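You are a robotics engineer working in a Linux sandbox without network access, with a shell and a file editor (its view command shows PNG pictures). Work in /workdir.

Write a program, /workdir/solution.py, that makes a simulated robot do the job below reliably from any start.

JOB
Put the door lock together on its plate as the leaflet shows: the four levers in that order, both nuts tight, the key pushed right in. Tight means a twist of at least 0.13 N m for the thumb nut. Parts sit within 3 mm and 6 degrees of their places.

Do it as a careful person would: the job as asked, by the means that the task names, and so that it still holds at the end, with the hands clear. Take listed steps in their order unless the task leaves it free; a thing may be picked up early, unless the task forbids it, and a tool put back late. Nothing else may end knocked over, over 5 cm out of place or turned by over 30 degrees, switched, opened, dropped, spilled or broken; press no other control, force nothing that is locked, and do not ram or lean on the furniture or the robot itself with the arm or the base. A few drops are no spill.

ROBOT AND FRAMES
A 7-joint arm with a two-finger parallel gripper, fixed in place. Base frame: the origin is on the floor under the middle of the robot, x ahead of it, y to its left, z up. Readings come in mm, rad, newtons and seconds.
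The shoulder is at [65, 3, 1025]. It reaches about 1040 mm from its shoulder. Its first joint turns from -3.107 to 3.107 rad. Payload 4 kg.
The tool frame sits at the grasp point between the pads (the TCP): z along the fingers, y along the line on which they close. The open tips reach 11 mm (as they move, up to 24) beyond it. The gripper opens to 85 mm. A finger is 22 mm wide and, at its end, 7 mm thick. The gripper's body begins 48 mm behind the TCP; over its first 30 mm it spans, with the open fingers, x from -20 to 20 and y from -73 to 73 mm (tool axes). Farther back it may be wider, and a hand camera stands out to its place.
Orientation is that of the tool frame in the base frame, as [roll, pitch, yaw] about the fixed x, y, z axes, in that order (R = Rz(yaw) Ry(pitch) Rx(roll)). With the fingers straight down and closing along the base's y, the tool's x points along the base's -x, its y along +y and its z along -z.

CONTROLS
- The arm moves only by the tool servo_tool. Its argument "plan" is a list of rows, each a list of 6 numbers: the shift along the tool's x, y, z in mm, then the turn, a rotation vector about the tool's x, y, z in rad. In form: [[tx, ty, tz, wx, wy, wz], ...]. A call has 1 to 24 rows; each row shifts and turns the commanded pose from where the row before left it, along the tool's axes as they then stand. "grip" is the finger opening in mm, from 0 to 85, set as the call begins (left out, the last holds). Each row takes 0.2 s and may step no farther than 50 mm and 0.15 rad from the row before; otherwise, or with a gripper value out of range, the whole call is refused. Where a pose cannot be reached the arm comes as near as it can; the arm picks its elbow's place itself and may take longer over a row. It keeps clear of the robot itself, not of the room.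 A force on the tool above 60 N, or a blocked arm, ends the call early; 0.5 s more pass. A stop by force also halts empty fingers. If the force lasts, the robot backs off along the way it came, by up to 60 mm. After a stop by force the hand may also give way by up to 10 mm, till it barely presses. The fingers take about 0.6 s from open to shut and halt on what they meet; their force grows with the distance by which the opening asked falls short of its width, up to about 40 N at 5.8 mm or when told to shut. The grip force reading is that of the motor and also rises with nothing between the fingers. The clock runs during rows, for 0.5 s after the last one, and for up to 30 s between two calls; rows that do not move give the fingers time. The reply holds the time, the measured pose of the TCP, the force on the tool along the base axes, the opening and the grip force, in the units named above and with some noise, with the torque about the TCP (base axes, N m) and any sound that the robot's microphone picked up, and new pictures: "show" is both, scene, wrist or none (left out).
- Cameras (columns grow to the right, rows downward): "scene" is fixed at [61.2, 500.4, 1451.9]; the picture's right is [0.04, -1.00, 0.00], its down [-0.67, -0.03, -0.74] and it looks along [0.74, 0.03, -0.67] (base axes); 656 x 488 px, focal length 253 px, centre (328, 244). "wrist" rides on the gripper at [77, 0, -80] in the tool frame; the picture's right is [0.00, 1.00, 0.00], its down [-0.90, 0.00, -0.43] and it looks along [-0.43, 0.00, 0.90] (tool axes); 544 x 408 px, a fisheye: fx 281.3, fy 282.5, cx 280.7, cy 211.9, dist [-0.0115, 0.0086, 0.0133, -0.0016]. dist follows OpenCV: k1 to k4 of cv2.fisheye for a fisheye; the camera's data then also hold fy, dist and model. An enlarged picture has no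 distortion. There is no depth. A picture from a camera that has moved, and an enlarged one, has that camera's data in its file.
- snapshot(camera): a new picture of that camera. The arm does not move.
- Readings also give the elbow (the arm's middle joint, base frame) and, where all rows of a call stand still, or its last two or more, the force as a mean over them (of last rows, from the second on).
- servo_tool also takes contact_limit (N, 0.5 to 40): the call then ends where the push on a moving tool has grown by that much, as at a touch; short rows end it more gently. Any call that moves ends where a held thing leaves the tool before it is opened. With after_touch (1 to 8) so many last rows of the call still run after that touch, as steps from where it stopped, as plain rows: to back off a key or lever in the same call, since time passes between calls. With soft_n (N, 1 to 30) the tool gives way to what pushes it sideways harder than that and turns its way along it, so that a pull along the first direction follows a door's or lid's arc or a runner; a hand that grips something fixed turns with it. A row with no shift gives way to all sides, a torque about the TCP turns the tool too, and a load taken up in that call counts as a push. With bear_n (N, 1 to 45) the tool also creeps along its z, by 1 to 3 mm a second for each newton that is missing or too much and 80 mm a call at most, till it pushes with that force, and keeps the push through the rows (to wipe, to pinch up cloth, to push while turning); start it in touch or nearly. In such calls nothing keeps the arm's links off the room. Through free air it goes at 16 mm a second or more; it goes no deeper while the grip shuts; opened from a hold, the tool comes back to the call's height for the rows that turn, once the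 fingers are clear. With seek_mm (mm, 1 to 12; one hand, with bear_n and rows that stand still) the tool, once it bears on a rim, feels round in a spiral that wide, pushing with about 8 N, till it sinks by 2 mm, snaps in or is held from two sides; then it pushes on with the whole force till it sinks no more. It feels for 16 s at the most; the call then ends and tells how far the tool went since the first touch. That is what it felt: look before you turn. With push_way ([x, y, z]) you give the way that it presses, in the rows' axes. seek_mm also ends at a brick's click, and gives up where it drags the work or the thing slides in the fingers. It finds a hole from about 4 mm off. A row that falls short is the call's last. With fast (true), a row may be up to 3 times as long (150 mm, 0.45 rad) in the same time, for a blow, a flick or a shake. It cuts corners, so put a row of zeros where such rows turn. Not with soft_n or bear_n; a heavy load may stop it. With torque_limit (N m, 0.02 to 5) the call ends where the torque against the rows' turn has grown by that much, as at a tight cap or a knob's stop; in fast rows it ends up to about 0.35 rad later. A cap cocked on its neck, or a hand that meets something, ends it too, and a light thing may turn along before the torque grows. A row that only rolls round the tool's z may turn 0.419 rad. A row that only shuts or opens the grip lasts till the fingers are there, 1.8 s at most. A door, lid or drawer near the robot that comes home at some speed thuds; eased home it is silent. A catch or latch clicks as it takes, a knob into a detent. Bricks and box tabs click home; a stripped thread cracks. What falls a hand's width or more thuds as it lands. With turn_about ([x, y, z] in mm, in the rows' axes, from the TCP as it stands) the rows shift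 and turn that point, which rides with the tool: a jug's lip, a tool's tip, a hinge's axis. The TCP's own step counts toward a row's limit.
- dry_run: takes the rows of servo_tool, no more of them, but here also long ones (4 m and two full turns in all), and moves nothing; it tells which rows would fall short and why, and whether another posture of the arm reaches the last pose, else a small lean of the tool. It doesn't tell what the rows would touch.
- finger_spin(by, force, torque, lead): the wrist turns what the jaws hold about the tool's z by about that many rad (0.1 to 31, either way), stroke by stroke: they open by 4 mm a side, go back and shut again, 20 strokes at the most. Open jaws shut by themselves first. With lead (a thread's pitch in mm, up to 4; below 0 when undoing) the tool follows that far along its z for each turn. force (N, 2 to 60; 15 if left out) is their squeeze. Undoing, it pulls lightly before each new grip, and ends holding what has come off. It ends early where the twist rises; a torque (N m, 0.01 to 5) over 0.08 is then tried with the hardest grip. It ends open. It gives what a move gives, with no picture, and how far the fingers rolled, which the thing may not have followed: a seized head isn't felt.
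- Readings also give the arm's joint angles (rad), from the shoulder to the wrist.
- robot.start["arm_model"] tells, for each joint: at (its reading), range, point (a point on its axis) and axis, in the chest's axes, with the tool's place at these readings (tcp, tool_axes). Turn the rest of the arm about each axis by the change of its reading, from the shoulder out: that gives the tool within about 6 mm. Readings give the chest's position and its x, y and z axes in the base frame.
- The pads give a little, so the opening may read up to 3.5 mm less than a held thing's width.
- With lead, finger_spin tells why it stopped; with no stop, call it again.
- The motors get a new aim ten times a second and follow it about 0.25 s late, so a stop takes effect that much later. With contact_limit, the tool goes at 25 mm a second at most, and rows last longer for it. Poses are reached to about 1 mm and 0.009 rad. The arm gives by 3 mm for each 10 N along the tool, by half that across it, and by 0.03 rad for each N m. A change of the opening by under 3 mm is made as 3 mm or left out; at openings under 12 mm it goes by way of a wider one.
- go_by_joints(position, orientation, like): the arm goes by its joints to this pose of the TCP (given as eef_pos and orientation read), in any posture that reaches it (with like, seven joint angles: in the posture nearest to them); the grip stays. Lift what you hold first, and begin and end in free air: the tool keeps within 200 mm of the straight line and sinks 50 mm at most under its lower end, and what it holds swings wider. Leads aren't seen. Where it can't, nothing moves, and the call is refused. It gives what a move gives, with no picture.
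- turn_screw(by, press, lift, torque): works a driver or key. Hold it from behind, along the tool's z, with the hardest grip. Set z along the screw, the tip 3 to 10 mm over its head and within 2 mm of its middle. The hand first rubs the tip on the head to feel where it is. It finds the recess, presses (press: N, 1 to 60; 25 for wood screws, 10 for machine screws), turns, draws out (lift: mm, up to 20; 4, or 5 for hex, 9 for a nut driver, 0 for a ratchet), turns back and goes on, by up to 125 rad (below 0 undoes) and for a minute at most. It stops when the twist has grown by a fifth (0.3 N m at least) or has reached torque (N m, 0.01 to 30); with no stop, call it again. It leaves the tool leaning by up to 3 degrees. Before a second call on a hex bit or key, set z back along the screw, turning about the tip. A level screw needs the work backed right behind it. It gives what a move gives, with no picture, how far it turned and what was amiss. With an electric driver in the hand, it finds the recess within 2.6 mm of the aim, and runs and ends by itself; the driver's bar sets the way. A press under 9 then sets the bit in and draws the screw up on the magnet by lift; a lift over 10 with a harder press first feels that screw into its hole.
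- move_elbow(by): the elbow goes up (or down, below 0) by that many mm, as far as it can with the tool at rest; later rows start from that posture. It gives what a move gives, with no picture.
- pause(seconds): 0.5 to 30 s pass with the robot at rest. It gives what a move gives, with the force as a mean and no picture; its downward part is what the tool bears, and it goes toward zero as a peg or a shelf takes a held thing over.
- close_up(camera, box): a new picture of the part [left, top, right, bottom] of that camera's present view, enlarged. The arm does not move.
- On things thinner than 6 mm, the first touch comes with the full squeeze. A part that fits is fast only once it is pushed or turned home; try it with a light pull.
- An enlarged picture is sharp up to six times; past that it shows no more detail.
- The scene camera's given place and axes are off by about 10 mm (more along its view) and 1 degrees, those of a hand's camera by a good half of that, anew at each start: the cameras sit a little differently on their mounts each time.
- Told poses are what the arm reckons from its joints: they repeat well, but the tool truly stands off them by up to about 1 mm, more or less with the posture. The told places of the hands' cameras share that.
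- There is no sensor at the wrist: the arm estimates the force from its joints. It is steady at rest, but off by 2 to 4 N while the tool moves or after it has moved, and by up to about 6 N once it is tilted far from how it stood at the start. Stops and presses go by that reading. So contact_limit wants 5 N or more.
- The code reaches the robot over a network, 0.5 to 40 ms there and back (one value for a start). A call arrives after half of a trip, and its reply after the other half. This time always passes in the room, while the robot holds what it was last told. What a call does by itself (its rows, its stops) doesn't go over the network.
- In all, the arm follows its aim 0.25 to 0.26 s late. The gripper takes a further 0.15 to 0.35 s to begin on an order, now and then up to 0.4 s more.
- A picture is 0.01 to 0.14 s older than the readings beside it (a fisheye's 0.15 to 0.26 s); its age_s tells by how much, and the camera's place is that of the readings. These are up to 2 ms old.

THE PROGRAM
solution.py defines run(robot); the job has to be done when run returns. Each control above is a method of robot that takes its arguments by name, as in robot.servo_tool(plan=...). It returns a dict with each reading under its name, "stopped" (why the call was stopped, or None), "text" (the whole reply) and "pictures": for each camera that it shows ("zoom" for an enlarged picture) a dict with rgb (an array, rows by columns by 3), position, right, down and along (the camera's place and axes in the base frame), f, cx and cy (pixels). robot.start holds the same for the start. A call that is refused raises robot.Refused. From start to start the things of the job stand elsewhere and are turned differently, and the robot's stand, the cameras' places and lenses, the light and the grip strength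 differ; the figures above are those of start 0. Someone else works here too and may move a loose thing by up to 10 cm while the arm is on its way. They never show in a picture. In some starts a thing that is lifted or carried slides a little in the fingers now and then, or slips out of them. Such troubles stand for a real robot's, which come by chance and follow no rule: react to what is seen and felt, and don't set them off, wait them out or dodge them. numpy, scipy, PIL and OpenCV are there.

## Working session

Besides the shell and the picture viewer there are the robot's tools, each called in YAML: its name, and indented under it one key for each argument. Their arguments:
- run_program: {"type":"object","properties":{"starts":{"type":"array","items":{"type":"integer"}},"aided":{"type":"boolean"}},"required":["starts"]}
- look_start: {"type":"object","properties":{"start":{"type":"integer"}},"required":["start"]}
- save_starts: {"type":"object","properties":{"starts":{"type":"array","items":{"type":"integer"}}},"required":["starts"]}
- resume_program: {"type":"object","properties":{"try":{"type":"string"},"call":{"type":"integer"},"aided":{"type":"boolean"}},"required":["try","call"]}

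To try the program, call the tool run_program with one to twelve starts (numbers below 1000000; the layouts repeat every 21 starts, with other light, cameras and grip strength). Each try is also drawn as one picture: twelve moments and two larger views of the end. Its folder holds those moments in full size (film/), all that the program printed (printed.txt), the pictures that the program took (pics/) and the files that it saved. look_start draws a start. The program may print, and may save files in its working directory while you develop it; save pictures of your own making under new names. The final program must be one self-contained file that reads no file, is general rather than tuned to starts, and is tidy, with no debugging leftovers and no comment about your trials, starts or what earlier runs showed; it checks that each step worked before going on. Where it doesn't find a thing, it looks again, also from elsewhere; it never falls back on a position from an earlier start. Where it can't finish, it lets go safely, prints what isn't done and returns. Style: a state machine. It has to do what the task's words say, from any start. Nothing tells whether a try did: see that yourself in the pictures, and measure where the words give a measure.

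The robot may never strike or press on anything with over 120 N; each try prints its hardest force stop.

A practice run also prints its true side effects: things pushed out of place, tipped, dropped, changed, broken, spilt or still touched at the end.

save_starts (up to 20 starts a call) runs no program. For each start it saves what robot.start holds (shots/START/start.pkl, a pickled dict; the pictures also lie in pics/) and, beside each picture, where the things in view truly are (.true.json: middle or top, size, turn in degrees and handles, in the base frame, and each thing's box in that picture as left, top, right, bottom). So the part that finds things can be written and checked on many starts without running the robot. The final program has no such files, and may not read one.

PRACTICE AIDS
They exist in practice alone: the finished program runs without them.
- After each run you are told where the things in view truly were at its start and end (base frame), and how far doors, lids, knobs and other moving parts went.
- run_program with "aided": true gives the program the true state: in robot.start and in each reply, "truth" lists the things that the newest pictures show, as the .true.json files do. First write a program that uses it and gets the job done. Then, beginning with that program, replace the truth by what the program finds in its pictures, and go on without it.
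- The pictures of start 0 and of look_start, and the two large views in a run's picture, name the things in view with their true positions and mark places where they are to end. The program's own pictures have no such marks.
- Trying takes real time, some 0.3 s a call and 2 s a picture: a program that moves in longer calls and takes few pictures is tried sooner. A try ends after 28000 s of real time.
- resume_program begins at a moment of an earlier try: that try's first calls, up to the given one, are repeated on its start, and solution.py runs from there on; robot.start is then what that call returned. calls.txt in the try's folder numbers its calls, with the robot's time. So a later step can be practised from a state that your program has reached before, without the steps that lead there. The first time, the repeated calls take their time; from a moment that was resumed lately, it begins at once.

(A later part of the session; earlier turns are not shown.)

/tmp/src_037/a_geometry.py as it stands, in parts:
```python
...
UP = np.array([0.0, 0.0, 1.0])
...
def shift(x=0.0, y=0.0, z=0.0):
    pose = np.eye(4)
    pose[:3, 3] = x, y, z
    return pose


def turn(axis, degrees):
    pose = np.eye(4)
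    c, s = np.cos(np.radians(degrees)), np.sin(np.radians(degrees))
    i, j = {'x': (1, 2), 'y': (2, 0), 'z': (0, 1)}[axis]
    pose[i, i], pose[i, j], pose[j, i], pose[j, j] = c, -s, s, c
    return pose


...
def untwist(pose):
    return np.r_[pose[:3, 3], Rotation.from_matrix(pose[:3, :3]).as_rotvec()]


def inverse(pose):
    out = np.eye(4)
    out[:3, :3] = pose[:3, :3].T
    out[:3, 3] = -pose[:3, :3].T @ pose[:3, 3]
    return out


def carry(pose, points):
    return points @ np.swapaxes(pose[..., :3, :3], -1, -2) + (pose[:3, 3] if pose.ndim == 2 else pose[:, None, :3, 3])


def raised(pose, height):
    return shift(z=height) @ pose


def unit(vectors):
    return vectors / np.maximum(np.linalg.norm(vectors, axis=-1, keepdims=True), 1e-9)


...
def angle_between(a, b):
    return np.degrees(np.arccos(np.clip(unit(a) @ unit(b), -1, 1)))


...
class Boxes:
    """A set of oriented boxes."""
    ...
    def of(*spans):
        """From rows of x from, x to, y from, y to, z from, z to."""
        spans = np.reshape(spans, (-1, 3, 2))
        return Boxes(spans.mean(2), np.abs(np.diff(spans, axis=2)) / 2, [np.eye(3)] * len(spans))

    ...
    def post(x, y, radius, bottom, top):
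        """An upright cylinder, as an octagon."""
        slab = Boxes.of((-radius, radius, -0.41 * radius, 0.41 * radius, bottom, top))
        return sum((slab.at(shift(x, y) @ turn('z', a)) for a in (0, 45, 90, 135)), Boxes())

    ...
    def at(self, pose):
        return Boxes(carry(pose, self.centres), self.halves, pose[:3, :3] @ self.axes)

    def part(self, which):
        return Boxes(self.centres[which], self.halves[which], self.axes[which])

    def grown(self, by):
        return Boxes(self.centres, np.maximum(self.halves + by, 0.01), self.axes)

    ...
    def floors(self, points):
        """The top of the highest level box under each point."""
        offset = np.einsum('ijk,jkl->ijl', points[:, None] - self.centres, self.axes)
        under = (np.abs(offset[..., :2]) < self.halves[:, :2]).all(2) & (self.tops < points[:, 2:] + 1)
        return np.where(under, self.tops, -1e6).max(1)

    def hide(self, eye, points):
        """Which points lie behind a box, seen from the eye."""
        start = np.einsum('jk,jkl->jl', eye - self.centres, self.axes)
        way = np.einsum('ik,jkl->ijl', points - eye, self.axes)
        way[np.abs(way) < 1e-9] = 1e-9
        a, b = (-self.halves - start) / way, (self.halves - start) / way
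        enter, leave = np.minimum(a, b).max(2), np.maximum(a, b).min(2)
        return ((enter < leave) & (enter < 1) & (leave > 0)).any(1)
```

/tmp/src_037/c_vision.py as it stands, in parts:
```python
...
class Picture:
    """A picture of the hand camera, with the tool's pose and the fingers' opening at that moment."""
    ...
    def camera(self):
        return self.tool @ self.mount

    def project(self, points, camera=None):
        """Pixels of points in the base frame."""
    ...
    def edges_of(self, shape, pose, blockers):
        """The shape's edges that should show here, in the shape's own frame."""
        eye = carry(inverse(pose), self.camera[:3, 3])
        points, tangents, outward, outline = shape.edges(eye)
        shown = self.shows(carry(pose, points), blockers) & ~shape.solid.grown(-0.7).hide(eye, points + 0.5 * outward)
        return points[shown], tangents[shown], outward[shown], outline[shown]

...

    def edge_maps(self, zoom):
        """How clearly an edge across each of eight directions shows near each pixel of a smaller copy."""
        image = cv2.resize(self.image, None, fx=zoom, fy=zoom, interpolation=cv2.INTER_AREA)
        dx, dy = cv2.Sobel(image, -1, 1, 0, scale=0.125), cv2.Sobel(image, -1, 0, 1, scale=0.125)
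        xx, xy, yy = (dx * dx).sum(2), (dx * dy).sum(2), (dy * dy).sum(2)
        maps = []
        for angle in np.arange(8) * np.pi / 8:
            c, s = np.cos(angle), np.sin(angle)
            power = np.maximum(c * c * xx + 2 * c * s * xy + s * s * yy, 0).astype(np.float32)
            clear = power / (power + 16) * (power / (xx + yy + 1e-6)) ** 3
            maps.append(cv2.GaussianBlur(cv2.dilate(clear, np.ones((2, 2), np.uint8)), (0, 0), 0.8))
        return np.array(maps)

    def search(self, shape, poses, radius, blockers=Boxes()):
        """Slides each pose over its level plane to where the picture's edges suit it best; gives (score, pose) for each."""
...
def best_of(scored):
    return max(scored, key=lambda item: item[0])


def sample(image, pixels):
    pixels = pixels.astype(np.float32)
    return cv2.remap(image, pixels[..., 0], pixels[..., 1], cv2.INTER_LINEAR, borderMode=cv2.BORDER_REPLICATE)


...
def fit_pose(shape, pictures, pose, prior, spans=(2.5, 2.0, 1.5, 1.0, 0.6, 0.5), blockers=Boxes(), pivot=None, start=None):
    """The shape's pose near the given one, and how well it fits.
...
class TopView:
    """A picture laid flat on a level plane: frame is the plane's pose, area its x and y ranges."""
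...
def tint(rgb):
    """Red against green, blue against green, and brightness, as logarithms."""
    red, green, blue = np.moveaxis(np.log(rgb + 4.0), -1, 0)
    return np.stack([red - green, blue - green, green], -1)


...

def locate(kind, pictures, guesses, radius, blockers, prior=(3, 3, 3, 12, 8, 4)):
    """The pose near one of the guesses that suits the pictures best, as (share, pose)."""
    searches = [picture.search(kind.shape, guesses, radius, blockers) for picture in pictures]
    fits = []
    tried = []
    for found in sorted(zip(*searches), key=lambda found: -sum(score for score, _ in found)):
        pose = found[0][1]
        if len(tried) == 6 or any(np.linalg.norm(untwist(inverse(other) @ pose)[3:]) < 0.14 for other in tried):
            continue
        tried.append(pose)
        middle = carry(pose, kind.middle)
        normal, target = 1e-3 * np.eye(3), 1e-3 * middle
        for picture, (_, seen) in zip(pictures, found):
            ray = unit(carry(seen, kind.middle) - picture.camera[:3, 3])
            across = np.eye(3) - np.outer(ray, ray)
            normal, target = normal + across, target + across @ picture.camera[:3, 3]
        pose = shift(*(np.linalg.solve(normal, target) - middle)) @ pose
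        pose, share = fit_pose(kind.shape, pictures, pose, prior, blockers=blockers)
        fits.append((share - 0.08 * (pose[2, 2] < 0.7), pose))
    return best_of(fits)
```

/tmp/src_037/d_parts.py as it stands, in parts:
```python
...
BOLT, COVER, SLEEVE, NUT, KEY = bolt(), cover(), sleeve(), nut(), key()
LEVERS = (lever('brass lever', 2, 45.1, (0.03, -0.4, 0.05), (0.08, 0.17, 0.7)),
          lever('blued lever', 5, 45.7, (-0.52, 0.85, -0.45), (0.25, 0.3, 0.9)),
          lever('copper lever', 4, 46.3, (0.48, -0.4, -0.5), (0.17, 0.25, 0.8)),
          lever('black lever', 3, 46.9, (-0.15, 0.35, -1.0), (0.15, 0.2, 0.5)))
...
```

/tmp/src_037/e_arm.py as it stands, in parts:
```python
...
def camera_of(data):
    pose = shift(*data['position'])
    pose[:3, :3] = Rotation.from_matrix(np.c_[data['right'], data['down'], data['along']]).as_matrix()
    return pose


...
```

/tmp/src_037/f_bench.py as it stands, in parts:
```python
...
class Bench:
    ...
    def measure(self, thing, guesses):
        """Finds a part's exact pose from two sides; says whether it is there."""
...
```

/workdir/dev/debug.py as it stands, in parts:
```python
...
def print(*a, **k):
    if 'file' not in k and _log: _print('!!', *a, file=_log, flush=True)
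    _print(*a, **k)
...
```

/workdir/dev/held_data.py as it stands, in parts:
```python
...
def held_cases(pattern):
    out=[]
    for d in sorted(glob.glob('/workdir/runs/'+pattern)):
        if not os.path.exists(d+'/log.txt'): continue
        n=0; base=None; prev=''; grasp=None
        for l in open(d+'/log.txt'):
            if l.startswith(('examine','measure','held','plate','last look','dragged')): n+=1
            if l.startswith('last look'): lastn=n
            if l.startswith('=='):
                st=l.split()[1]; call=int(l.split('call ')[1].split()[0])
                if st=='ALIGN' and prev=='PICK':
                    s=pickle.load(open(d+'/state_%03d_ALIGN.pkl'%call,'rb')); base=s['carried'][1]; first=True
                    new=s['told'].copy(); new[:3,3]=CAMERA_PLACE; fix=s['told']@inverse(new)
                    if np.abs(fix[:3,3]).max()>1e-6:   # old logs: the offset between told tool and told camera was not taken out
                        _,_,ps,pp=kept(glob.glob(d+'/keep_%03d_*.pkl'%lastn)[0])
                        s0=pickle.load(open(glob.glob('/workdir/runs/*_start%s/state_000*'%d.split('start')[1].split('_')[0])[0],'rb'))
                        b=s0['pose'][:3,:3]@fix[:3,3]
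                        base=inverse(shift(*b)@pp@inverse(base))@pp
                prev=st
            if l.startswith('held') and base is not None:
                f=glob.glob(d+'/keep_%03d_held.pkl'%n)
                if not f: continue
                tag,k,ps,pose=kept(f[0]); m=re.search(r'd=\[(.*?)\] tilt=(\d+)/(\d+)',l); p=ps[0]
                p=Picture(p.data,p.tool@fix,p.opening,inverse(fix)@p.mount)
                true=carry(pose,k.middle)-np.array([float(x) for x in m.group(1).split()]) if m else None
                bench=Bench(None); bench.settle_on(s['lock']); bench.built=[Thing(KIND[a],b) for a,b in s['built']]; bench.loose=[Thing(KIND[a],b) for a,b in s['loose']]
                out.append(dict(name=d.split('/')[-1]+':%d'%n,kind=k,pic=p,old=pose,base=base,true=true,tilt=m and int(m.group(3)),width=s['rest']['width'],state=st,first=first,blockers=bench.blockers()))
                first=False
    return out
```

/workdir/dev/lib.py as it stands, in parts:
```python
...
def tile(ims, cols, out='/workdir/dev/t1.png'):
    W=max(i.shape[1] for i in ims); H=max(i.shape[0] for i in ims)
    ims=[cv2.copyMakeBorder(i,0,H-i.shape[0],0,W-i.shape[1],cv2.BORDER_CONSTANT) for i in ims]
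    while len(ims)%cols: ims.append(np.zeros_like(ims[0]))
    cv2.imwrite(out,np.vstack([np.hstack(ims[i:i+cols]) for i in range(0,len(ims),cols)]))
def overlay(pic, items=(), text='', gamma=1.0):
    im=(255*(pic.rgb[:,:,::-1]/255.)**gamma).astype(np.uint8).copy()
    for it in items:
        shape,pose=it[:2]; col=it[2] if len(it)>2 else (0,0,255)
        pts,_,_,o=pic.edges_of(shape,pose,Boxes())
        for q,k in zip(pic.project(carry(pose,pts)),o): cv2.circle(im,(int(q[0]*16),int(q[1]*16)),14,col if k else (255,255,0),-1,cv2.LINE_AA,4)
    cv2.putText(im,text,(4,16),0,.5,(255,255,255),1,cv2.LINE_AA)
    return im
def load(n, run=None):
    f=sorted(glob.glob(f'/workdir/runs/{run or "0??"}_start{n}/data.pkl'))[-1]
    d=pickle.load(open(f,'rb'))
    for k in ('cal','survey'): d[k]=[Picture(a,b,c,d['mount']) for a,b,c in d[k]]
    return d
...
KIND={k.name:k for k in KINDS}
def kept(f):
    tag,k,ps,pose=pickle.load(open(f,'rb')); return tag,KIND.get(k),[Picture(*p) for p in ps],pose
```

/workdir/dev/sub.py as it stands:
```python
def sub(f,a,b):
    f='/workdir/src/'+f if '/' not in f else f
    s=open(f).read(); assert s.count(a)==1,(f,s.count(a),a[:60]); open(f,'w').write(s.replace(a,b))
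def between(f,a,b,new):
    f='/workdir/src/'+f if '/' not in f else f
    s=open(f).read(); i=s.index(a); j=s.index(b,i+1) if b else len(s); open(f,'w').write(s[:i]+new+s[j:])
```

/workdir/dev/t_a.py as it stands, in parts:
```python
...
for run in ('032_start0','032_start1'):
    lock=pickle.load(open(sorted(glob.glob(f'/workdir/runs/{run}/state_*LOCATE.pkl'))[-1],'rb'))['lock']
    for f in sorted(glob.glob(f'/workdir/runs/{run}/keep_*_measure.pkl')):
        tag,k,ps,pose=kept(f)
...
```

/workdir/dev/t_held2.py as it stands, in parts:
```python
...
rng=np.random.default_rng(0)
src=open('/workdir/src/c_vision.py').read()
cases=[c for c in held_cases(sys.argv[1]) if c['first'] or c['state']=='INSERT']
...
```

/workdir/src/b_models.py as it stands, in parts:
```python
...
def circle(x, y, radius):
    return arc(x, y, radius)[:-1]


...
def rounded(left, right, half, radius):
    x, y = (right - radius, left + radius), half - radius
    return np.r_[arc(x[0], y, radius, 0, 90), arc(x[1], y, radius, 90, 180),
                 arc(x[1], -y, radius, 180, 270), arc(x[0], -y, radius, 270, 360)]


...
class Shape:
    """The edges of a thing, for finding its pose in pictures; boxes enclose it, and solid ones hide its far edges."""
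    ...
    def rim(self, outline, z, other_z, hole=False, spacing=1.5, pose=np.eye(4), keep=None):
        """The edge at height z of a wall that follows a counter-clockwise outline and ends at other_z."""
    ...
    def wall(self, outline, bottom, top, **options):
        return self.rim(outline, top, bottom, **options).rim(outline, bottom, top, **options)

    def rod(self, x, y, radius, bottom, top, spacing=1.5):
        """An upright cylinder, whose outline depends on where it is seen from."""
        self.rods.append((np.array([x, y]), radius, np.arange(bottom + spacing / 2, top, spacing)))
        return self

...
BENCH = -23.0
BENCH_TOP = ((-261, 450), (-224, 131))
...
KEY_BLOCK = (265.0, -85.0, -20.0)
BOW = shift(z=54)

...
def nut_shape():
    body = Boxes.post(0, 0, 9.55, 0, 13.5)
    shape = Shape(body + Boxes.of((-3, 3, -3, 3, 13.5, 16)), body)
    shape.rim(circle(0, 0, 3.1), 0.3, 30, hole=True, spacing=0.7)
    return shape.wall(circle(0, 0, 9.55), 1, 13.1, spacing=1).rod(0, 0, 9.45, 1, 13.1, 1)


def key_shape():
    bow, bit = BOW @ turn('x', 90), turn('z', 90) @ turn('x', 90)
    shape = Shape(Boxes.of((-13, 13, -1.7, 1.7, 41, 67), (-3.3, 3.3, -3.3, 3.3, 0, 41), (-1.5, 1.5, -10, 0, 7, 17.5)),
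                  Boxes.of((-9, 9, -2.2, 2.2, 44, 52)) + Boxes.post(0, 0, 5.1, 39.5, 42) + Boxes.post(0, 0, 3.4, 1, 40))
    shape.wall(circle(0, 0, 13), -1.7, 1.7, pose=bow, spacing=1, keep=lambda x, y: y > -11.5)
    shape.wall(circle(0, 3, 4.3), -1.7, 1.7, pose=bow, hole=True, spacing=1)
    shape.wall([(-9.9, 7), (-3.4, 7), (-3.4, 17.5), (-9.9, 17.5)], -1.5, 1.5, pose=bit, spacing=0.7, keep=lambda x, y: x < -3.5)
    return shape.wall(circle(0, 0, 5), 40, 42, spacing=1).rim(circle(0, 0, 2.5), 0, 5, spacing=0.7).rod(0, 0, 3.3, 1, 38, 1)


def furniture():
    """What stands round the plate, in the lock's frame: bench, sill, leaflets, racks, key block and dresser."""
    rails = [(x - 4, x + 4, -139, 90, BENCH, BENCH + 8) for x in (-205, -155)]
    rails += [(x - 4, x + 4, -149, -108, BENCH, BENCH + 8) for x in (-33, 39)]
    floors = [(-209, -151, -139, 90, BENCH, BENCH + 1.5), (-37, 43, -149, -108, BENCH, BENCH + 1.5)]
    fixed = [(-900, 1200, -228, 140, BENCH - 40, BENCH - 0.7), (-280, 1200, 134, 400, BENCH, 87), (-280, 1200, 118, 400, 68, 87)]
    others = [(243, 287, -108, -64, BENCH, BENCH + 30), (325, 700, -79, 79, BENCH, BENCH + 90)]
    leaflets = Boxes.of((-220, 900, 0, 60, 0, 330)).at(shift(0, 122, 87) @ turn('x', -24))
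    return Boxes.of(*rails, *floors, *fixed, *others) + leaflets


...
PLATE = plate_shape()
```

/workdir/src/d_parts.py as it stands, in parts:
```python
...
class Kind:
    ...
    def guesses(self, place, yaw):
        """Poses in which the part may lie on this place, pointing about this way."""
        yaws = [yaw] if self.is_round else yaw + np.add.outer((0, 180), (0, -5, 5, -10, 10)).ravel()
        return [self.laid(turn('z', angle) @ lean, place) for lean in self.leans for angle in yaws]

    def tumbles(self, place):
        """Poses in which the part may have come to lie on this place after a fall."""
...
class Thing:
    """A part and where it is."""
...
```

```bash
cd /workdir && cat > /tmp/e3.py <<'E'
exec(open('/workdir/dev/sub.py').read())
between('c_vision.py', "def locate(", None, '''def locate(kind, pictures, guesses, radius, blockers, prior=(3, 3, 3, 12, 8, 4)):
    """The pose near one of the guesses that suits the pictures best, as (share, pose).

    Of two poses that fit equally well it takes the one that accounts for more edges, and rather the upright one.
    """
    blockers = blockers.part(np.linalg.norm(blockers.centres - guesses[0][:3, 3], axis=1) < 250)
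    searches = [picture.search(kind.shape, guesses, radius, blockers) for picture in pictures]
    fits, tried = [], []
    for found in sorted(zip(*searches), key=lambda found: -sum(score for score, _ in found)):
        pose = found[0][1]
        if any(np.linalg.norm(untwist(inverse(other) @ pose)[3:]) < 0.14 for other in tried):
            continue
        tried.append(pose)
        middle = carry(pose, kind.middle)
        normal, target = 1e-3 * np.eye(3), 1e-3 * middle
        for picture, (_, seen) in zip(pictures, found):
            ray = unit(carry(seen, kind.middle) - picture.camera[:3, 3])
            across = np.eye(3) - np.outer(ray, ray)
            normal, target = normal + across, target + across @ picture.camera[:3, 3]
        pose = shift(*(np.linalg.solve(normal, target) - middle)) @ pose
        pose, share = fit_pose(kind.shape, pictures, pose, prior, blockers=blockers)
        count = sum(picture.edges_of(kind.shape, pose, blockers)[3].sum() for picture in pictures)
        fits.append((share + 0.35 * np.log(count + 1) + 0.02 * pose[2, 2], share, pose))
        if len(tried) > max(5, np.sqrt(len(guesses)) / 2.5):
            break
    return best_of(fits)[1:]


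''')
E
python3 /tmp/e3.py && cat > dev/t_hunt2.py <<'E'
import time
exec(open('/workdir/dev/lib.py').read())
rng=np.random.default_rng(0); ims=[]
for f in sorted(glob.glob('/workdir/runs/038_*/drops.pkl')):
    for i,r in enumerate(pickle.load(open(f,'rb'))):
        tag=f.split('start')[1].split('/')[0]+':%d'%i
        if not r['close'] or (len(sys.argv)>1 and tag not in sys.argv[1:]): continue
        k=KIND[r['kind']]; ps=[Picture(*p) for p in r['close']]; c=np.array(r['truth']['centre'],float); lock=r['lock']
        obst=sum((Thing(KIND[a],b).boxes for a,b in r['loose']),(furniture()+PLATE.boxes).at(lock))
        floor=max(obst.floors((c+(0,0,0))[None])[0],lock[2,3]+BENCH); eye=ps[0].camera[:3,3]
        place=eye+(c-eye)*(floor+k.size.min()/2+5-eye[2])/(c[2]-eye[2])+np.r_[rng.uniform(-6,6,2),0]; place[2]=floor
        t0=time.time()
        s,pose=locate(k,ps[:1],k.tumbles(place),16,obst.grown(-1.5),(4,4,10,12,10,6))
        t1=time.time()
        s2,pose2=locate(k,ps,[pose],12,obst.grown(-1.5),(4,4,10,12,10,6))
        print(tag,k.name,'true tilt',r['truth']['tilt'],'| %.2f tilt %d'%(s,angle_between(pose[:3,2],UP)),carry(pose,k.middle)-c,'| %.2f tilt %d'%(s2,angle_between(pose2[:3,2],UP)),carry(pose2,k.middle)-c,'%.1fs'%(t1-t0),flush=True)
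E
python3 dev/t_hunt2.py
```

```text
10:0 key true tilt 153 | 0.54 tilt 162 [-8.22 -0.22 19.85] | 0.46 tilt 161 [-5.28 -0.68  8.95] 12.2s
10:1 nut true tilt 0 | 0.87 tilt 29 [-2.63  2.84  6.98] | 0.59 tilt 33 [-0.92  1.89  0.16] 0.2s
10:2 sleeve true tilt 0 | 0.98 tilt 2 [ 0.51  0.86 -1.19] | 1.05 tilt 0 [-0.23  1.26 -0.23] 0.2s
10:3 nut true tilt 180 | 1.11 tilt 0 [ 1.81 -0.21 -6.93] | 0.79 tilt 2 [-0.61  1.63  1.29] 0.2s
10:4 sleeve true tilt 90 | 0.92 tilt 87 [ 0.    1.79 -0.42] | 1.07 tilt 89 [-0.27  1.79 -0.04] 0.2s
10:5 brass lever true tilt 0 | 0.99 tilt 1 [ 0.9   1.53 -1.56] | 0.89 tilt 0 [0.29 1.76 0.26] 5.7s
10:6 copper lever true tilt 0 | 0.97 tilt 6 [-0.05  0.41 -1.19] | 1.01 tilt 0 [-0.62  0.62  0.93] 4.8s
10:7 bolt true tilt 175 | 0.73 tilt 21 [-0.62  1.23  3.7 ] | 0.49 tilt 11 [-1.7   1.42  9.85] 13.0s
10:8 cover true tilt 12 | 0.84 tilt 11 [-0.76  0.78 -0.2 ] | 0.84 tilt 11 [-0.78  0.76 -0.24] 15.2s
11:0 nut true tilt 0 | 1.11 tilt 1 [ 0.87 -1.95  1.06] | 0.93 tilt 0 [ 1.1  -2.01  0.58] 0.2s
11:1 sleeve true tilt 90 | 0.98 tilt 89 [-0.73 -0.46  0.14] | 0.82 tilt 89 [-0.66 -0.15  0.95] 0.3s
11:2 brass lever true tilt 65 | 0.94 tilt 66 [-1.01 -0.78 -0.92] | 0.77 tilt 66 [-1.19 -0.78  3.06] 7.0s
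11:3 bolt true tilt 14 | 0.81 tilt 14 [ 0.37 -1.48  2.41] | 0.82 tilt 13 [ 0.76 -1.75  1.47] 16.2s
12:0 key true tilt 87 | 0.76 tilt 94 [-0.86 -1.09 -3.28] | 0.48 tilt 96 [-1.01 -0.59 -0.73] 12.9s
12:1 nut true tilt 0 | 1.11 tilt 0 [-0.62  1.13  1.37] | 1.00 tilt 0 [-0.37  1.    0.55] 0.3s
12:2 nut true tilt 0 | 1.11 tilt 0 [-0.88  0.43  1.27] | 1.13 tilt 0 [-0.76  0.37  0.92] 0.2s
12:3 brass lever true tilt 180 | 0.84 tilt 176 [ 0.18 -0.16 -1.06] | 0.96 tilt 179 [-0.14 -0.02  1.02] 6.8s
12:4 bolt true tilt 0 | 1.01 tilt 1 [-0.21  1.07  0.83] | 0.92 tilt 0 [-0.15  0.97  0.69] 9.3s
12:5 cover true tilt 15 | 0.84 tilt 15 [-0.44  0.92  0.07] | 0.93 tilt 15 [-0.49  0.96  0.24] 14.5s
9:0 key true tilt 99 | 0.63 tilt 102 [0.86 0.54 1.76] | 0.73 tilt 98 [ 1.45  0.29 -0.66] 10.1s
9:1 nut true tilt 0 | 1.07 tilt 0 [ 1.14 -0.16  1.14] | 1.08 tilt 0 [ 1.41 -0.33  0.18] 0.2s
9:2 nut true tilt 0 | 1.14 tilt 0 [ 0.28 -0.66  1.17] | 1.11 tilt 0 [ 0.39 -0.75  0.64] 0.2s
9:3 sleeve true tilt 0 | 1.09 tilt 0 [ 0.61 -0.12 -0.46] | 1.08 tilt 0 [0.37 0.05 0.49] 0.2s
9:4 brass lever true tilt 175 | 0.83 tilt 174 [ 1.83 -1.2  -0.98] | 0.99 tilt 174 [ 1.6  -1.03 -0.09] 7.2s
9:5 copper lever true tilt 16 | 1.04 tilt 17 [ 1.11 -0.48 -0.78] | 0.98 tilt 17 [ 0.96 -0.41 -0.12] 7.4s
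9:6 bolt true tilt 0 | 1.05 tilt 2 [ 0.85 -0.52  0.83] | 0.92 tilt 0 [ 0.74 -0.67  0.78] 14.4s
```

```bash
cd /workdir && cat > dev/t_key.py <<'E'
exec(open('/workdir/dev/lib.py').read())
ims=[]; data=[]
r0=pickle.load(open(glob.glob('/workdir/runs/037_start5/state_655*')[0],'rb')); lock=r0['lock']
try: data=pickle.load(open('/workdir/dev/keyfits.pkl','rb'))
except Exception:
    ps=[kept(glob.glob('/workdir/runs/037_start5/keep_%03d*'%n)[0])[2][0] for n in (136,138)]
    s,pose=locate(KEY,ps,KEY.tumbles(np.array([245,-486,lock[2,3]+BENCH])),10,Boxes()); data.append(([(p.data,p.tool,p.opening,p.mount) for p in ps],pose))
    for run,i in (('038_start12',0),('038_start9',0)):
        r=pickle.load(open(f'/workdir/runs/{run}/drops.pkl','rb'))[i]; ps=[Picture(*p) for p in r['close']]
        s,pose=locate(KEY,ps,KEY.tumbles(np.r_[r['truth']['centre'][:2],lock[2,3]+BENCH]),6,Boxes()); data.append((r['close'],pose))
    pickle.dump(data,open('/workdir/dev/keyfits.pkl','wb'))
for cl,pose in data:
    ps=[Picture(*p) for p in cl]
    pose,s=fit_pose(KEY.shape,ps,pose,(3,3,3,12,12,12)); print(s,pose[2,:3],pose[2,3]-lock[2,3]-BENCH)
    for p in ps:
        q=p.project(carry(pose,np.array([[0,0,0],[0,0,67.]]))); c=q.mean(0); h=np.abs(q-c).max()+45
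        M=np.array([[560/2/h,0,280-c[0]*280/h],[0,280/h,280-c[1]*280/h]])
        im=cv2.warpAffine((255*(p.rgb[:,:,::-1]/255.)**.7).astype(np.uint8),M,(560,560),flags=cv2.INTER_CUBIC)
        pts,_,_,o=p.edges_of(KEY.shape,pose,Boxes())
        for u,k in zip(p.project(carry(pose,pts))@M[:,:2].T+M[:,2],o): cv2.circle(im,(int(u[0]*16),int(u[1]*16)),18,(0,0,255) if k else (255,255,0),-1,cv2.LINE_AA,4)
        ims.append(im)
tile(ims,3)
E
python3 dev/t_key.py
```

```text
0.8148689887403978 [0.36 0.93 0.04] 4.7841147972003455
0.7374625872963086 [-0.23 -0.97  0.04] 4.498152735637291
0.7266725352112675 [-0.01 -0.99 -0.16] 12.909513877106633
```

View /workdir/dev/t1.png

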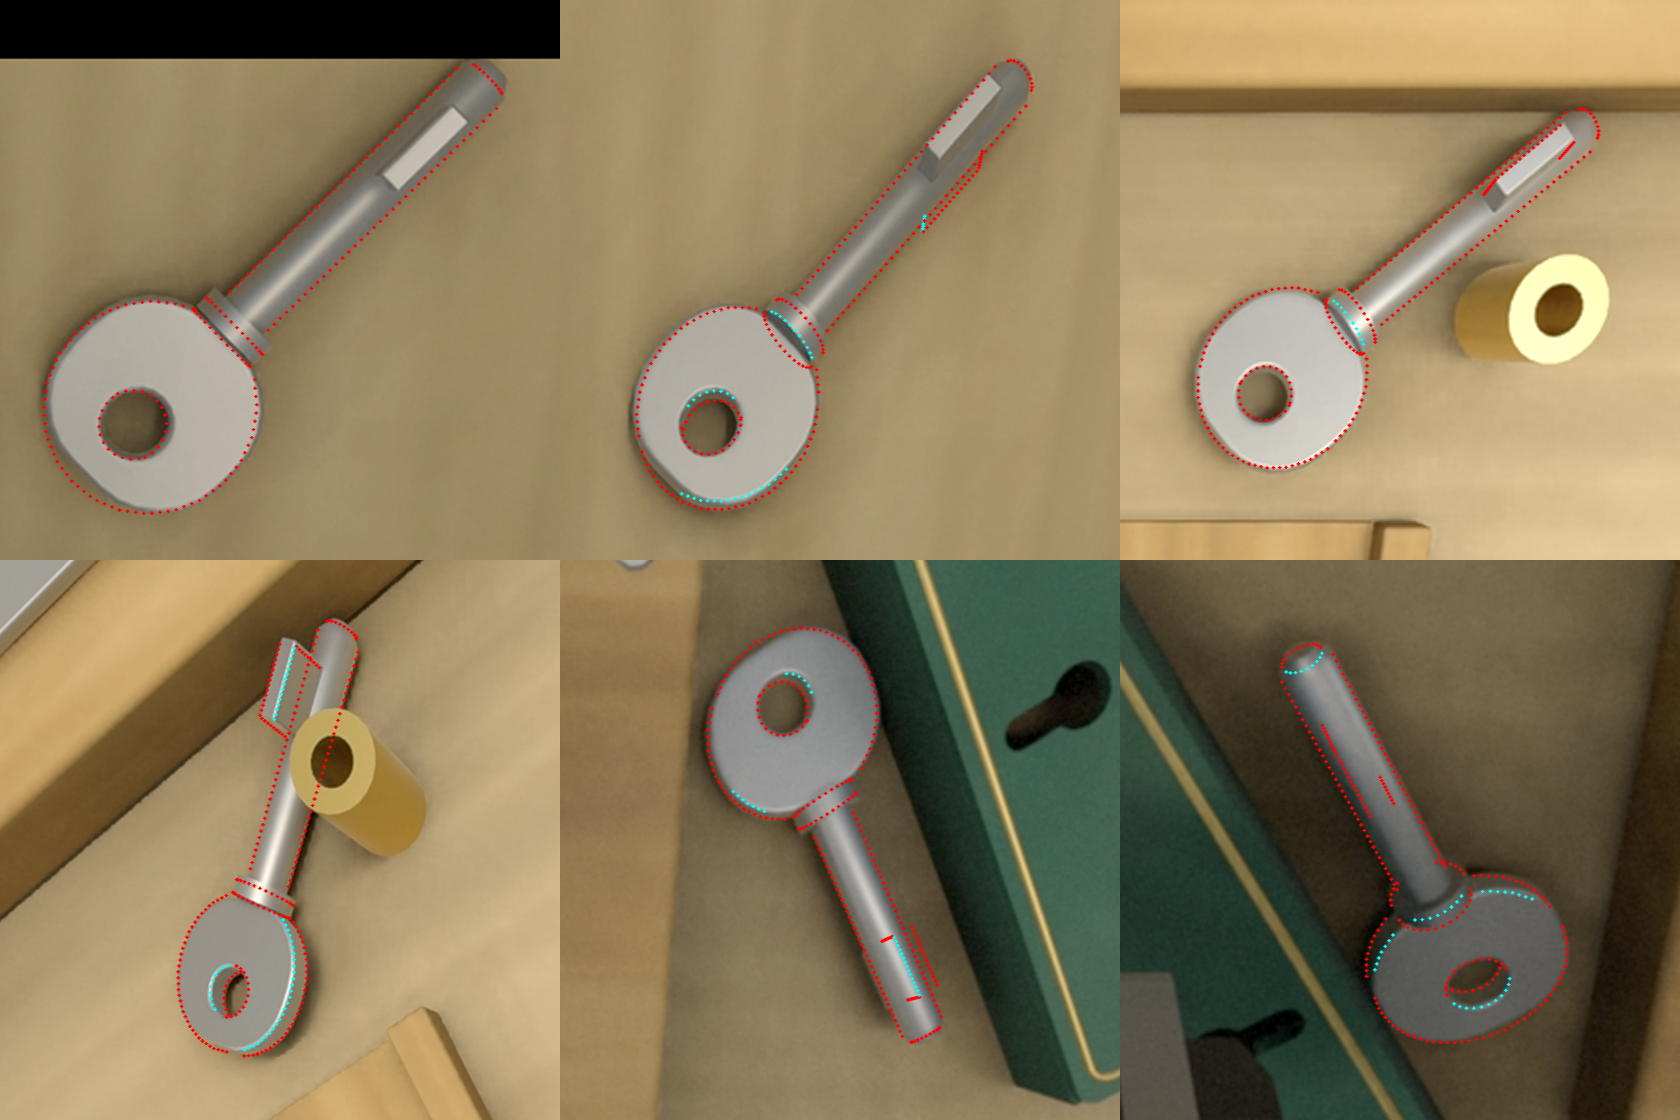

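```bash
cd /workdir && cat > dev/t_key2.py <<'E'
exec(open('/workdir/dev/lib.py').read())
data=pickle.load(open('/workdir/dev/keyfits.pkl','rb'))
cl,pose=data[0]; ps=[Picture(*p) for p in cl]
pose=pose@turn('z',180)
pose,s=fit_pose(KEY.shape,ps,pose,(3,3,3,12,12,12)); print(s,pose[2,:3])
ims=[]
for p,y in ((ps[0],-1.7),(ps[0],0),(ps[0],-9.9)):
    S=11; X,Z=np.meshgrid(np.arange(-16,16,1/S),np.arange(70,-3,-1/S))
    im=sample((255*(p.rgb[:,:,::-1]/255.)**.7).astype(np.uint8),p.project(carry(pose,np.stack([X,0*X+y,Z],-1))))
    for z in range(0,71,5):
        for x in range(-15,16,5): cv2.drawMarker(im,(int((x+16)*S),int((70-z)*S)),(0,0,255),cv2.MARKER_CROSS,5)
        cv2.putText(im,str(z),(0,int((70-z)*S)-3),0,.4,(255,255,255))
    ims.append(im)
tile(ims,3)
E
python3 dev/t_key2.py
```

```text
0.8045714903274613 [-0.28 -0.96  0.03]
```

View /workdir/dev/t1.png

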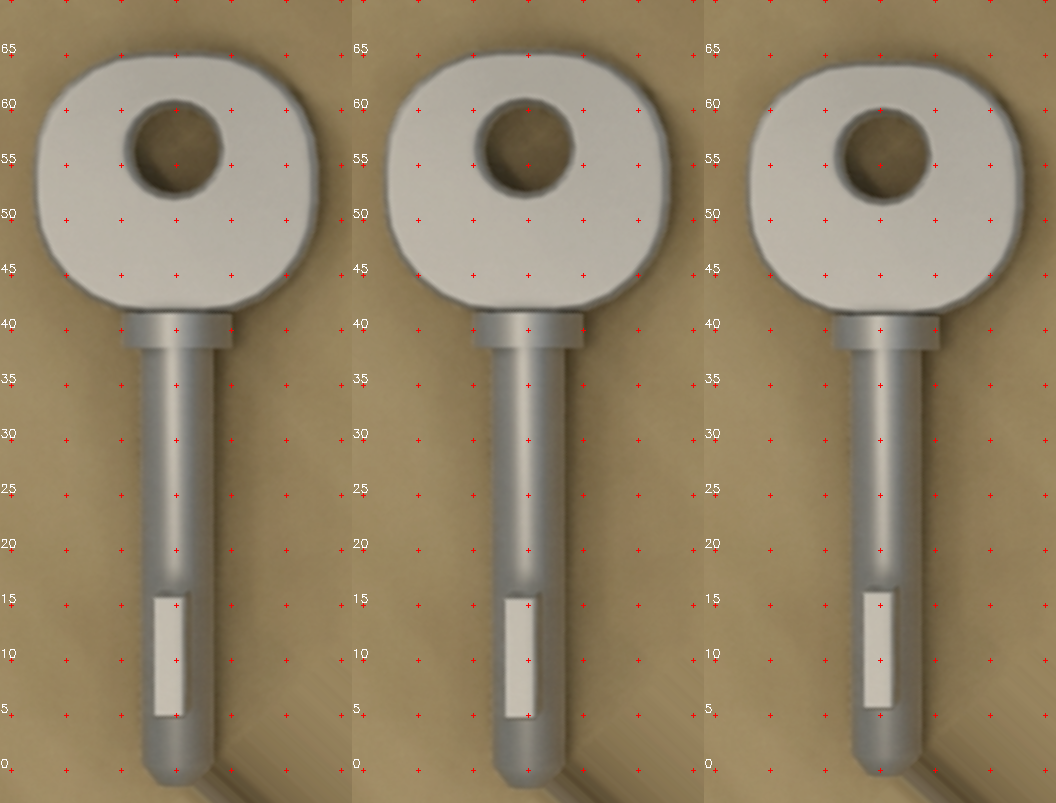

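```bash
cd /workdir && cat > /tmp/e4.py <<'E'
exec(open('/workdir/dev/sub.py').read())
between('b_models.py', "def key_shape():", "def furniture", '''def key_shape():
    bow, side, end = BOW @ turn('x', 90), turn('z', 90) @ turn('x', 90), turn('x', 90)
    boxes = Boxes.of((-13, 13, -1.7, 1.7, 48, 62), (-9, 9, -1.7, 1.7, 43, 67), (-3.3, 3.3, -3.3, 3.3, 0, 43), (-1.5, 1.5, -10, 0, 7, 17.5))
    solid = Boxes.of((-9, 9, -2.2, 2.2, 44, 53), (-2, 2, -10.4, 0, 6.6, 17.9)) + Boxes.post(0, 0, 5.3, 39.5, 43.5) + Boxes.post(0, 0, 3.7, 1, 40)
    shape = Shape(boxes, solid).wall(rounded(-13, 13, 12, 10), -1.6, 1.6, pose=bow, spacing=1, keep=lambda x, y: y > -11.5)
    shape.wall(circle(0, 3, 4.2), -1.6, 1.6, pose=bow, hole=True, spacing=1)
    shape.wall([(-9.9, 7), (-3.4, 7), (-3.4, 17.5), (-9.9, 17.5)], -1.5, 1.5, pose=side, spacing=0.7, keep=lambda x, y: abs(x + 6.7) < 3.1)
    shape.rim([(-1.5, 7), (1.5, 7), (1.5, 17.5), (-1.5, 17.5)], 9.9, 3.4, pose=end, spacing=0.5)
    return shape.wall(circle(0, 0, 5), 40, 43, spacing=1).rim(circle(0, 0, 2.2), 0, 5, spacing=0.7).rod(0, 0, 3.35, 2, 39, 1)


''')
sub('b_models.py',"BOW = shift(z=54)","BOW = shift(z=55)")
E
cat > dev/t_key3.py <<'E'
exec(open('/workdir/dev/lib.py').read())
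for cl,pose in pickle.load(open('/workdir/dev/keyfits.pkl','rb')):
    ps=[Picture(*p) for p in cl]; out=[]
    for a in (0,180,170,190):
        q,s=fit_pose(KEY.shape,ps,pose@turn('z',a),(3,3,3,12,12,12)); out.append('%.2f up%+.2f n%d'%(s,-q[2,1],sum(p.edges_of(KEY.shape,q,Boxes())[3].sum() for p in ps)))
    print(out)
res=collections.defaultdict(list)
for f in sorted(glob.glob('/workdir/runs/037_*/keep_*')):
    if not f.endswith(('held.pkl','measure.pkl','last.pkl')): continue
    tag,k,ps,pose=kept(f)
    if k is not KEY: continue
    lock=pickle.load(open(sorted(glob.glob(os.path.dirname(f)+'/state_*'))[-1],'rb'))['lock']
    bl=(furniture()+PLATE.boxes+COVER.shape.boxes).at(lock).grown(-1.5)
    q,s=fit_pose(KEY.shape,ps,pose,(2,2,2,3,3,3),blockers=bl); res[tag].append(np.r_[s,untwist(inverse(pose)@q)*(1,1,1,57,57,57)])
for t,v in res.items(): print(t,len(v),np.mean(v,0),np.std(v,0),np.min(v,0)[0])
E
python3 dev/t_key3.py; python3 /tmp/e4.py; python3 dev/t_key3.py
```

```text
['0.81 up-0.93 n443', '0.80 up+0.96 n487', '0.74 up+0.96 n486', '0.74 up+0.86 n485']
['0.74 up+0.97 n485', '0.69 up-0.97 n448', '0.69 up-0.97 n448', '0.68 up-0.97 n445']
['0.73 up+0.99 n480', '0.74 up-0.99 n442', '0.75 up-0.99 n436', '0.76 up-0.99 n443']
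last 12 [ 0.75 -0.16  0.04  0.54  0.09  0.32  0.25] [0.08 0.77 0.74 0.47 0.83 0.8  0.72] 0.568
measure 9 [ 0.74 -0.06  0.12  0.02  0.12  0.05 -0.19] [0.04 0.15 0.33 0.14 0.29 0.21 0.4 ] 0.6857912648893931
held 8 [ 1.01  0.   -0.02 -0.07 -0.08  0.01 -0.42] [0.03 0.03 0.02 0.07 0.04 0.06 0.13] 0.9294573643410853
['0.90 up-0.93 n443', '0.87 up+0.96 n501', '0.86 up+0.96 n502', '0.77 up+0.87 n488']
['0.82 up+0.97 n499', '0.75 up-0.96 n458', '0.76 up-0.96 n457', '0.76 up-0.96 n458']
['0.77 up+0.99 n515', '0.83 up-0.99 n446', '0.82 up-0.99 n446', '0.83 up-0.99 n446']
last 12 [ 0.82 -0.19  0.15 -0.7   0.16  0.22  0.02] [0.1  0.52 0.8  0.67 0.77 0.35 0.69] 0.6008928571428571
measure 9 [ 0.81 -0.08  0.23 -0.94  0.21  0.01 -0.37] [0.04 0.33 0.46 0.38 0.48 0.34 0.4 ] 0.7611570247933884
held 8 [ 1.01  0.05 -0.09 -0.3  -0.22 -0.29 -1.1 ] [0.06 0.2  0.04 0.34 0.09 0.14 0.19] 0.8574418604651163
```

```bash
cd /workdir && cat > dev/t_nut.py <<'E'
exec(open('/workdir/dev/lib.py').read())
r=pickle.load(open('/workdir/runs/038_start10/drops.pkl','rb'))[3]; ps=[Picture(*p) for p in r['close']]; c=np.array(r['truth']['centre'],float); print(r['truth'], r['lock'][2,3]+BENCH)
ims=[]
for rot in (FLIPPED,UPRIGHT):
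    s,pose=locate(NUT,ps,[shift(*c)@rot@shift(*-NUT.middle)],6,Boxes()); print(s,pose[:3,3],pose[:3,2],[p.edges_of(NUT.shape,pose,Boxes())[3].sum() for p in ps])
    ims+=[overlay(p,[(NUT.shape,pose)],'',.7)[120:420,120:420] for p in ps]
r=pickle.load(open('/workdir/runs/038_start10/drops.pkl','rb'))[4]
tile([cv2.resize(i,None,fx=1.4,fy=1.4) for i in ims],4)
E
python3 dev/t_nut.py
```

```text
{'name': 'thumb nut', 'centre': [605.0, 353.0, 748.0], 'size': [19.0, 19.0, 16.0], 'yaw': 153.0, 'tilt': 180, 'foot_top_z': [740.0, 756.0]} 740.3737728441373
0.885336776567143 [604.26 354.5  755.3 ] [ 0.01  0.   -1.  ] [np.int64(95), np.int64(96)]
0.8069469366829018 [604.24 354.39 741.31] [0.02 0.04 1.  ] [np.int64(83), np.int64(81)]
```

View /workdir/dev/t1.png

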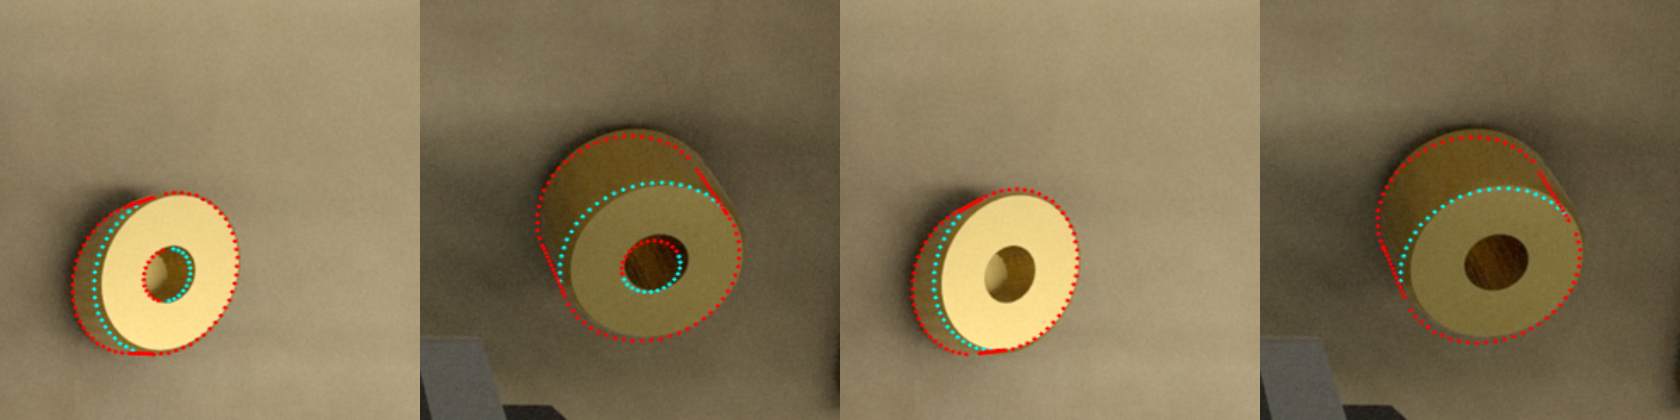

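```bash
cd /workdir && cat > /tmp/e5.py <<'E'
exec(open('/workdir/dev/sub.py').read())
sub('b_models.py', '''    shape.rim(circle(0, 0, 3.1), 0.3, 30, hole=True, spacing=0.7)
    return shape.wall(circle(0, 0, 9.55), 1, 13.1, spacing=1).rod(0, 0, 9.45, 1, 13.1, 1)''',
'''    shape.rim(circle(0, 0, 3.2), 0, 0.05, hole=True, spacing=0.6).rim(circle(0, 0, 8.7), 0, 0.05, spacing=1.5)
    return shape.rim(circle(0, 0, 9.55), 1, 2, spacing=1).rim(circle(0, 0, 9.55), 13.1, 1, spacing=1).rod(0, 0, 9.45, 1, 13.1, 1)''')
between('a_geometry.py', '''        start = np.einsum('jk,jkl->jl', eye - self.centres, self.axes)''', None, '''        rays = points - eye
        if not len(rays):
            return np.zeros(0, bool)
        middle, toward = rays.mean(0), self.centres - eye
        share = np.clip(toward @ middle / (middle @ middle), 0, 1)
        near = self.part(np.linalg.norm(toward - share[:, None] * middle, axis=1)
                         < np.linalg.norm(self.halves, axis=1) + np.linalg.norm(rays - middle, axis=1).max())
        start, way = (eye - near.centres)[:, None] @ near.axes, rays @ near.axes
        way[np.abs(way) < 1e-9] = 1e-9
        middles, spans = (-start / way).T, np.abs(near.halves[:, None] / way).T
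        enter, leave = (middles - spans).max(0), (middles + spans).min(0)
        return ((enter < leave) & (enter < 1) & (leave > 0)).any(1)


''')
# colour check
sub('c_vision.py', '''    def edge_maps(self, zoom):''', '''    def tint_of(self, shape, pose, blockers):
        """The colour that shows just inside the shape's outline."""
        points, _, outward, outline = self.edges_of(shape, pose, blockers)
        pixels = self.project(carry(pose, points[outline] - 1.3 * outward[outline]))
        return np.median(tint(sample(self.rgb, pixels[None])[0]), 0) if outline.any() else np.full(3, np.inf)

    def edge_maps(self, zoom):''')
E
python3 /tmp/e5.py && cat > dev/t_tint.py <<'E'
exec(open('/workdir/dev/lib.py').read())
res=collections.defaultdict(list)
def wood_of(run,lock):
    out=[]
    for f in sorted(glob.glob(run+'/pics/*_wrist.json'))[2:7]:
        d=json.load(open(f)); d['rgb']=cv2.imread(f[:-4]+'png')[:,:,::-1]
        p=Picture(d,camera_of(d),85,np.eye(4)); p.hand=Boxes()
        v=TopView(p,raised(lock,BENCH),np.ravel(BENCH_TOP),0.3); out.append(np.median(tint(v.rgb)[v.valid>0],0))
    return np.median(out,0)
for run in sorted(glob.glob('/workdir/runs/03[47]_*')):
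    lock=pickle.load(open(sorted(glob.glob(run+'/state_*'))[-1],'rb'))['lock']
    if lock is None: continue
    wood=wood_of(run,lock)
    for f in sorted(glob.glob(run+'/keep_*measure.pkl')):
        tag,k,ps,pose=kept(f)
        t=np.mean([p.tint_of(k.shape,pose,Boxes()) for p in ps],0)-wood
        res[k.name].append(t)
for run in sorted(glob.glob('/workdir/runs/038_*')): pass
for n,v in res.items():
    v=np.array(v); k=KIND[n]; d=np.linalg.norm((v-k.tint)/k.spread,axis=1)
    print(n,len(v),v.mean(0),v.std(0),'d max',np.sort(d)[-3:],'others',{o.name[:6]:round(float(np.linalg.norm((v-o.tint)/o.spread,axis=1).min()),1) for o in LEVERS if k in LEVERS+(BOLT,) and o is not k})
E
python3 dev/t_tint.py
```

```text
bolt 26 [-0.15  0.34 -0.  ] [0.01 0.01 0.13] d max [0.55 0.58 0.64] others {'brass ': 4.7, 'blued ': 2.2, 'copper': 4.6, 'black ': 1.5}
brass lever 21 [ 0.04 -0.39 -0.01] [0.01 0.04 0.07] d max [0.42 0.55 0.77] others {'blued ': 4.5, 'copper': 2.4, 'black ': 4.1}
blued lever 29 [-0.43  0.76 -0.57] [0.13 0.23 0.18] d max [0.54 3.42 4.25] others {'brass ': 1.5, 'copper': 2.5, 'black ': 2.5}
copper lever 30 [ 0.45 -0.37 -0.39] [0.03 0.07 0.16] d max [0.66 0.86 0.97] others {'brass ': 4.5, 'blued ': 5.1, 'black ': 4.8}
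black lever 22 [-0.13  0.32 -1.38] [0.02 0.02 0.07] d max [1.01 1.01 1.04] others {'brass ': 4.8, 'blued ': 2.4, 'copper': 4.5}
sleeve 41 [ 0.03 -0.31 -0.01] [0.02 0.09 0.11] d max [1.12 1.19 1.31] others {}
cover 23 [-0.65  0.09 -0.68] [0.02 0.01 0.09] d max [0.41 0.43 0.44] others {}
nut 46 [ 0.05 -0.45 -0.28] [0.02 0.07 0.11] d max [0.88 1.   1.86] others {}
key 20 [-0.08  0.12 -0.37] [0.11 0.11 0.15] d max [2.11 2.36 2.51] others {}
```

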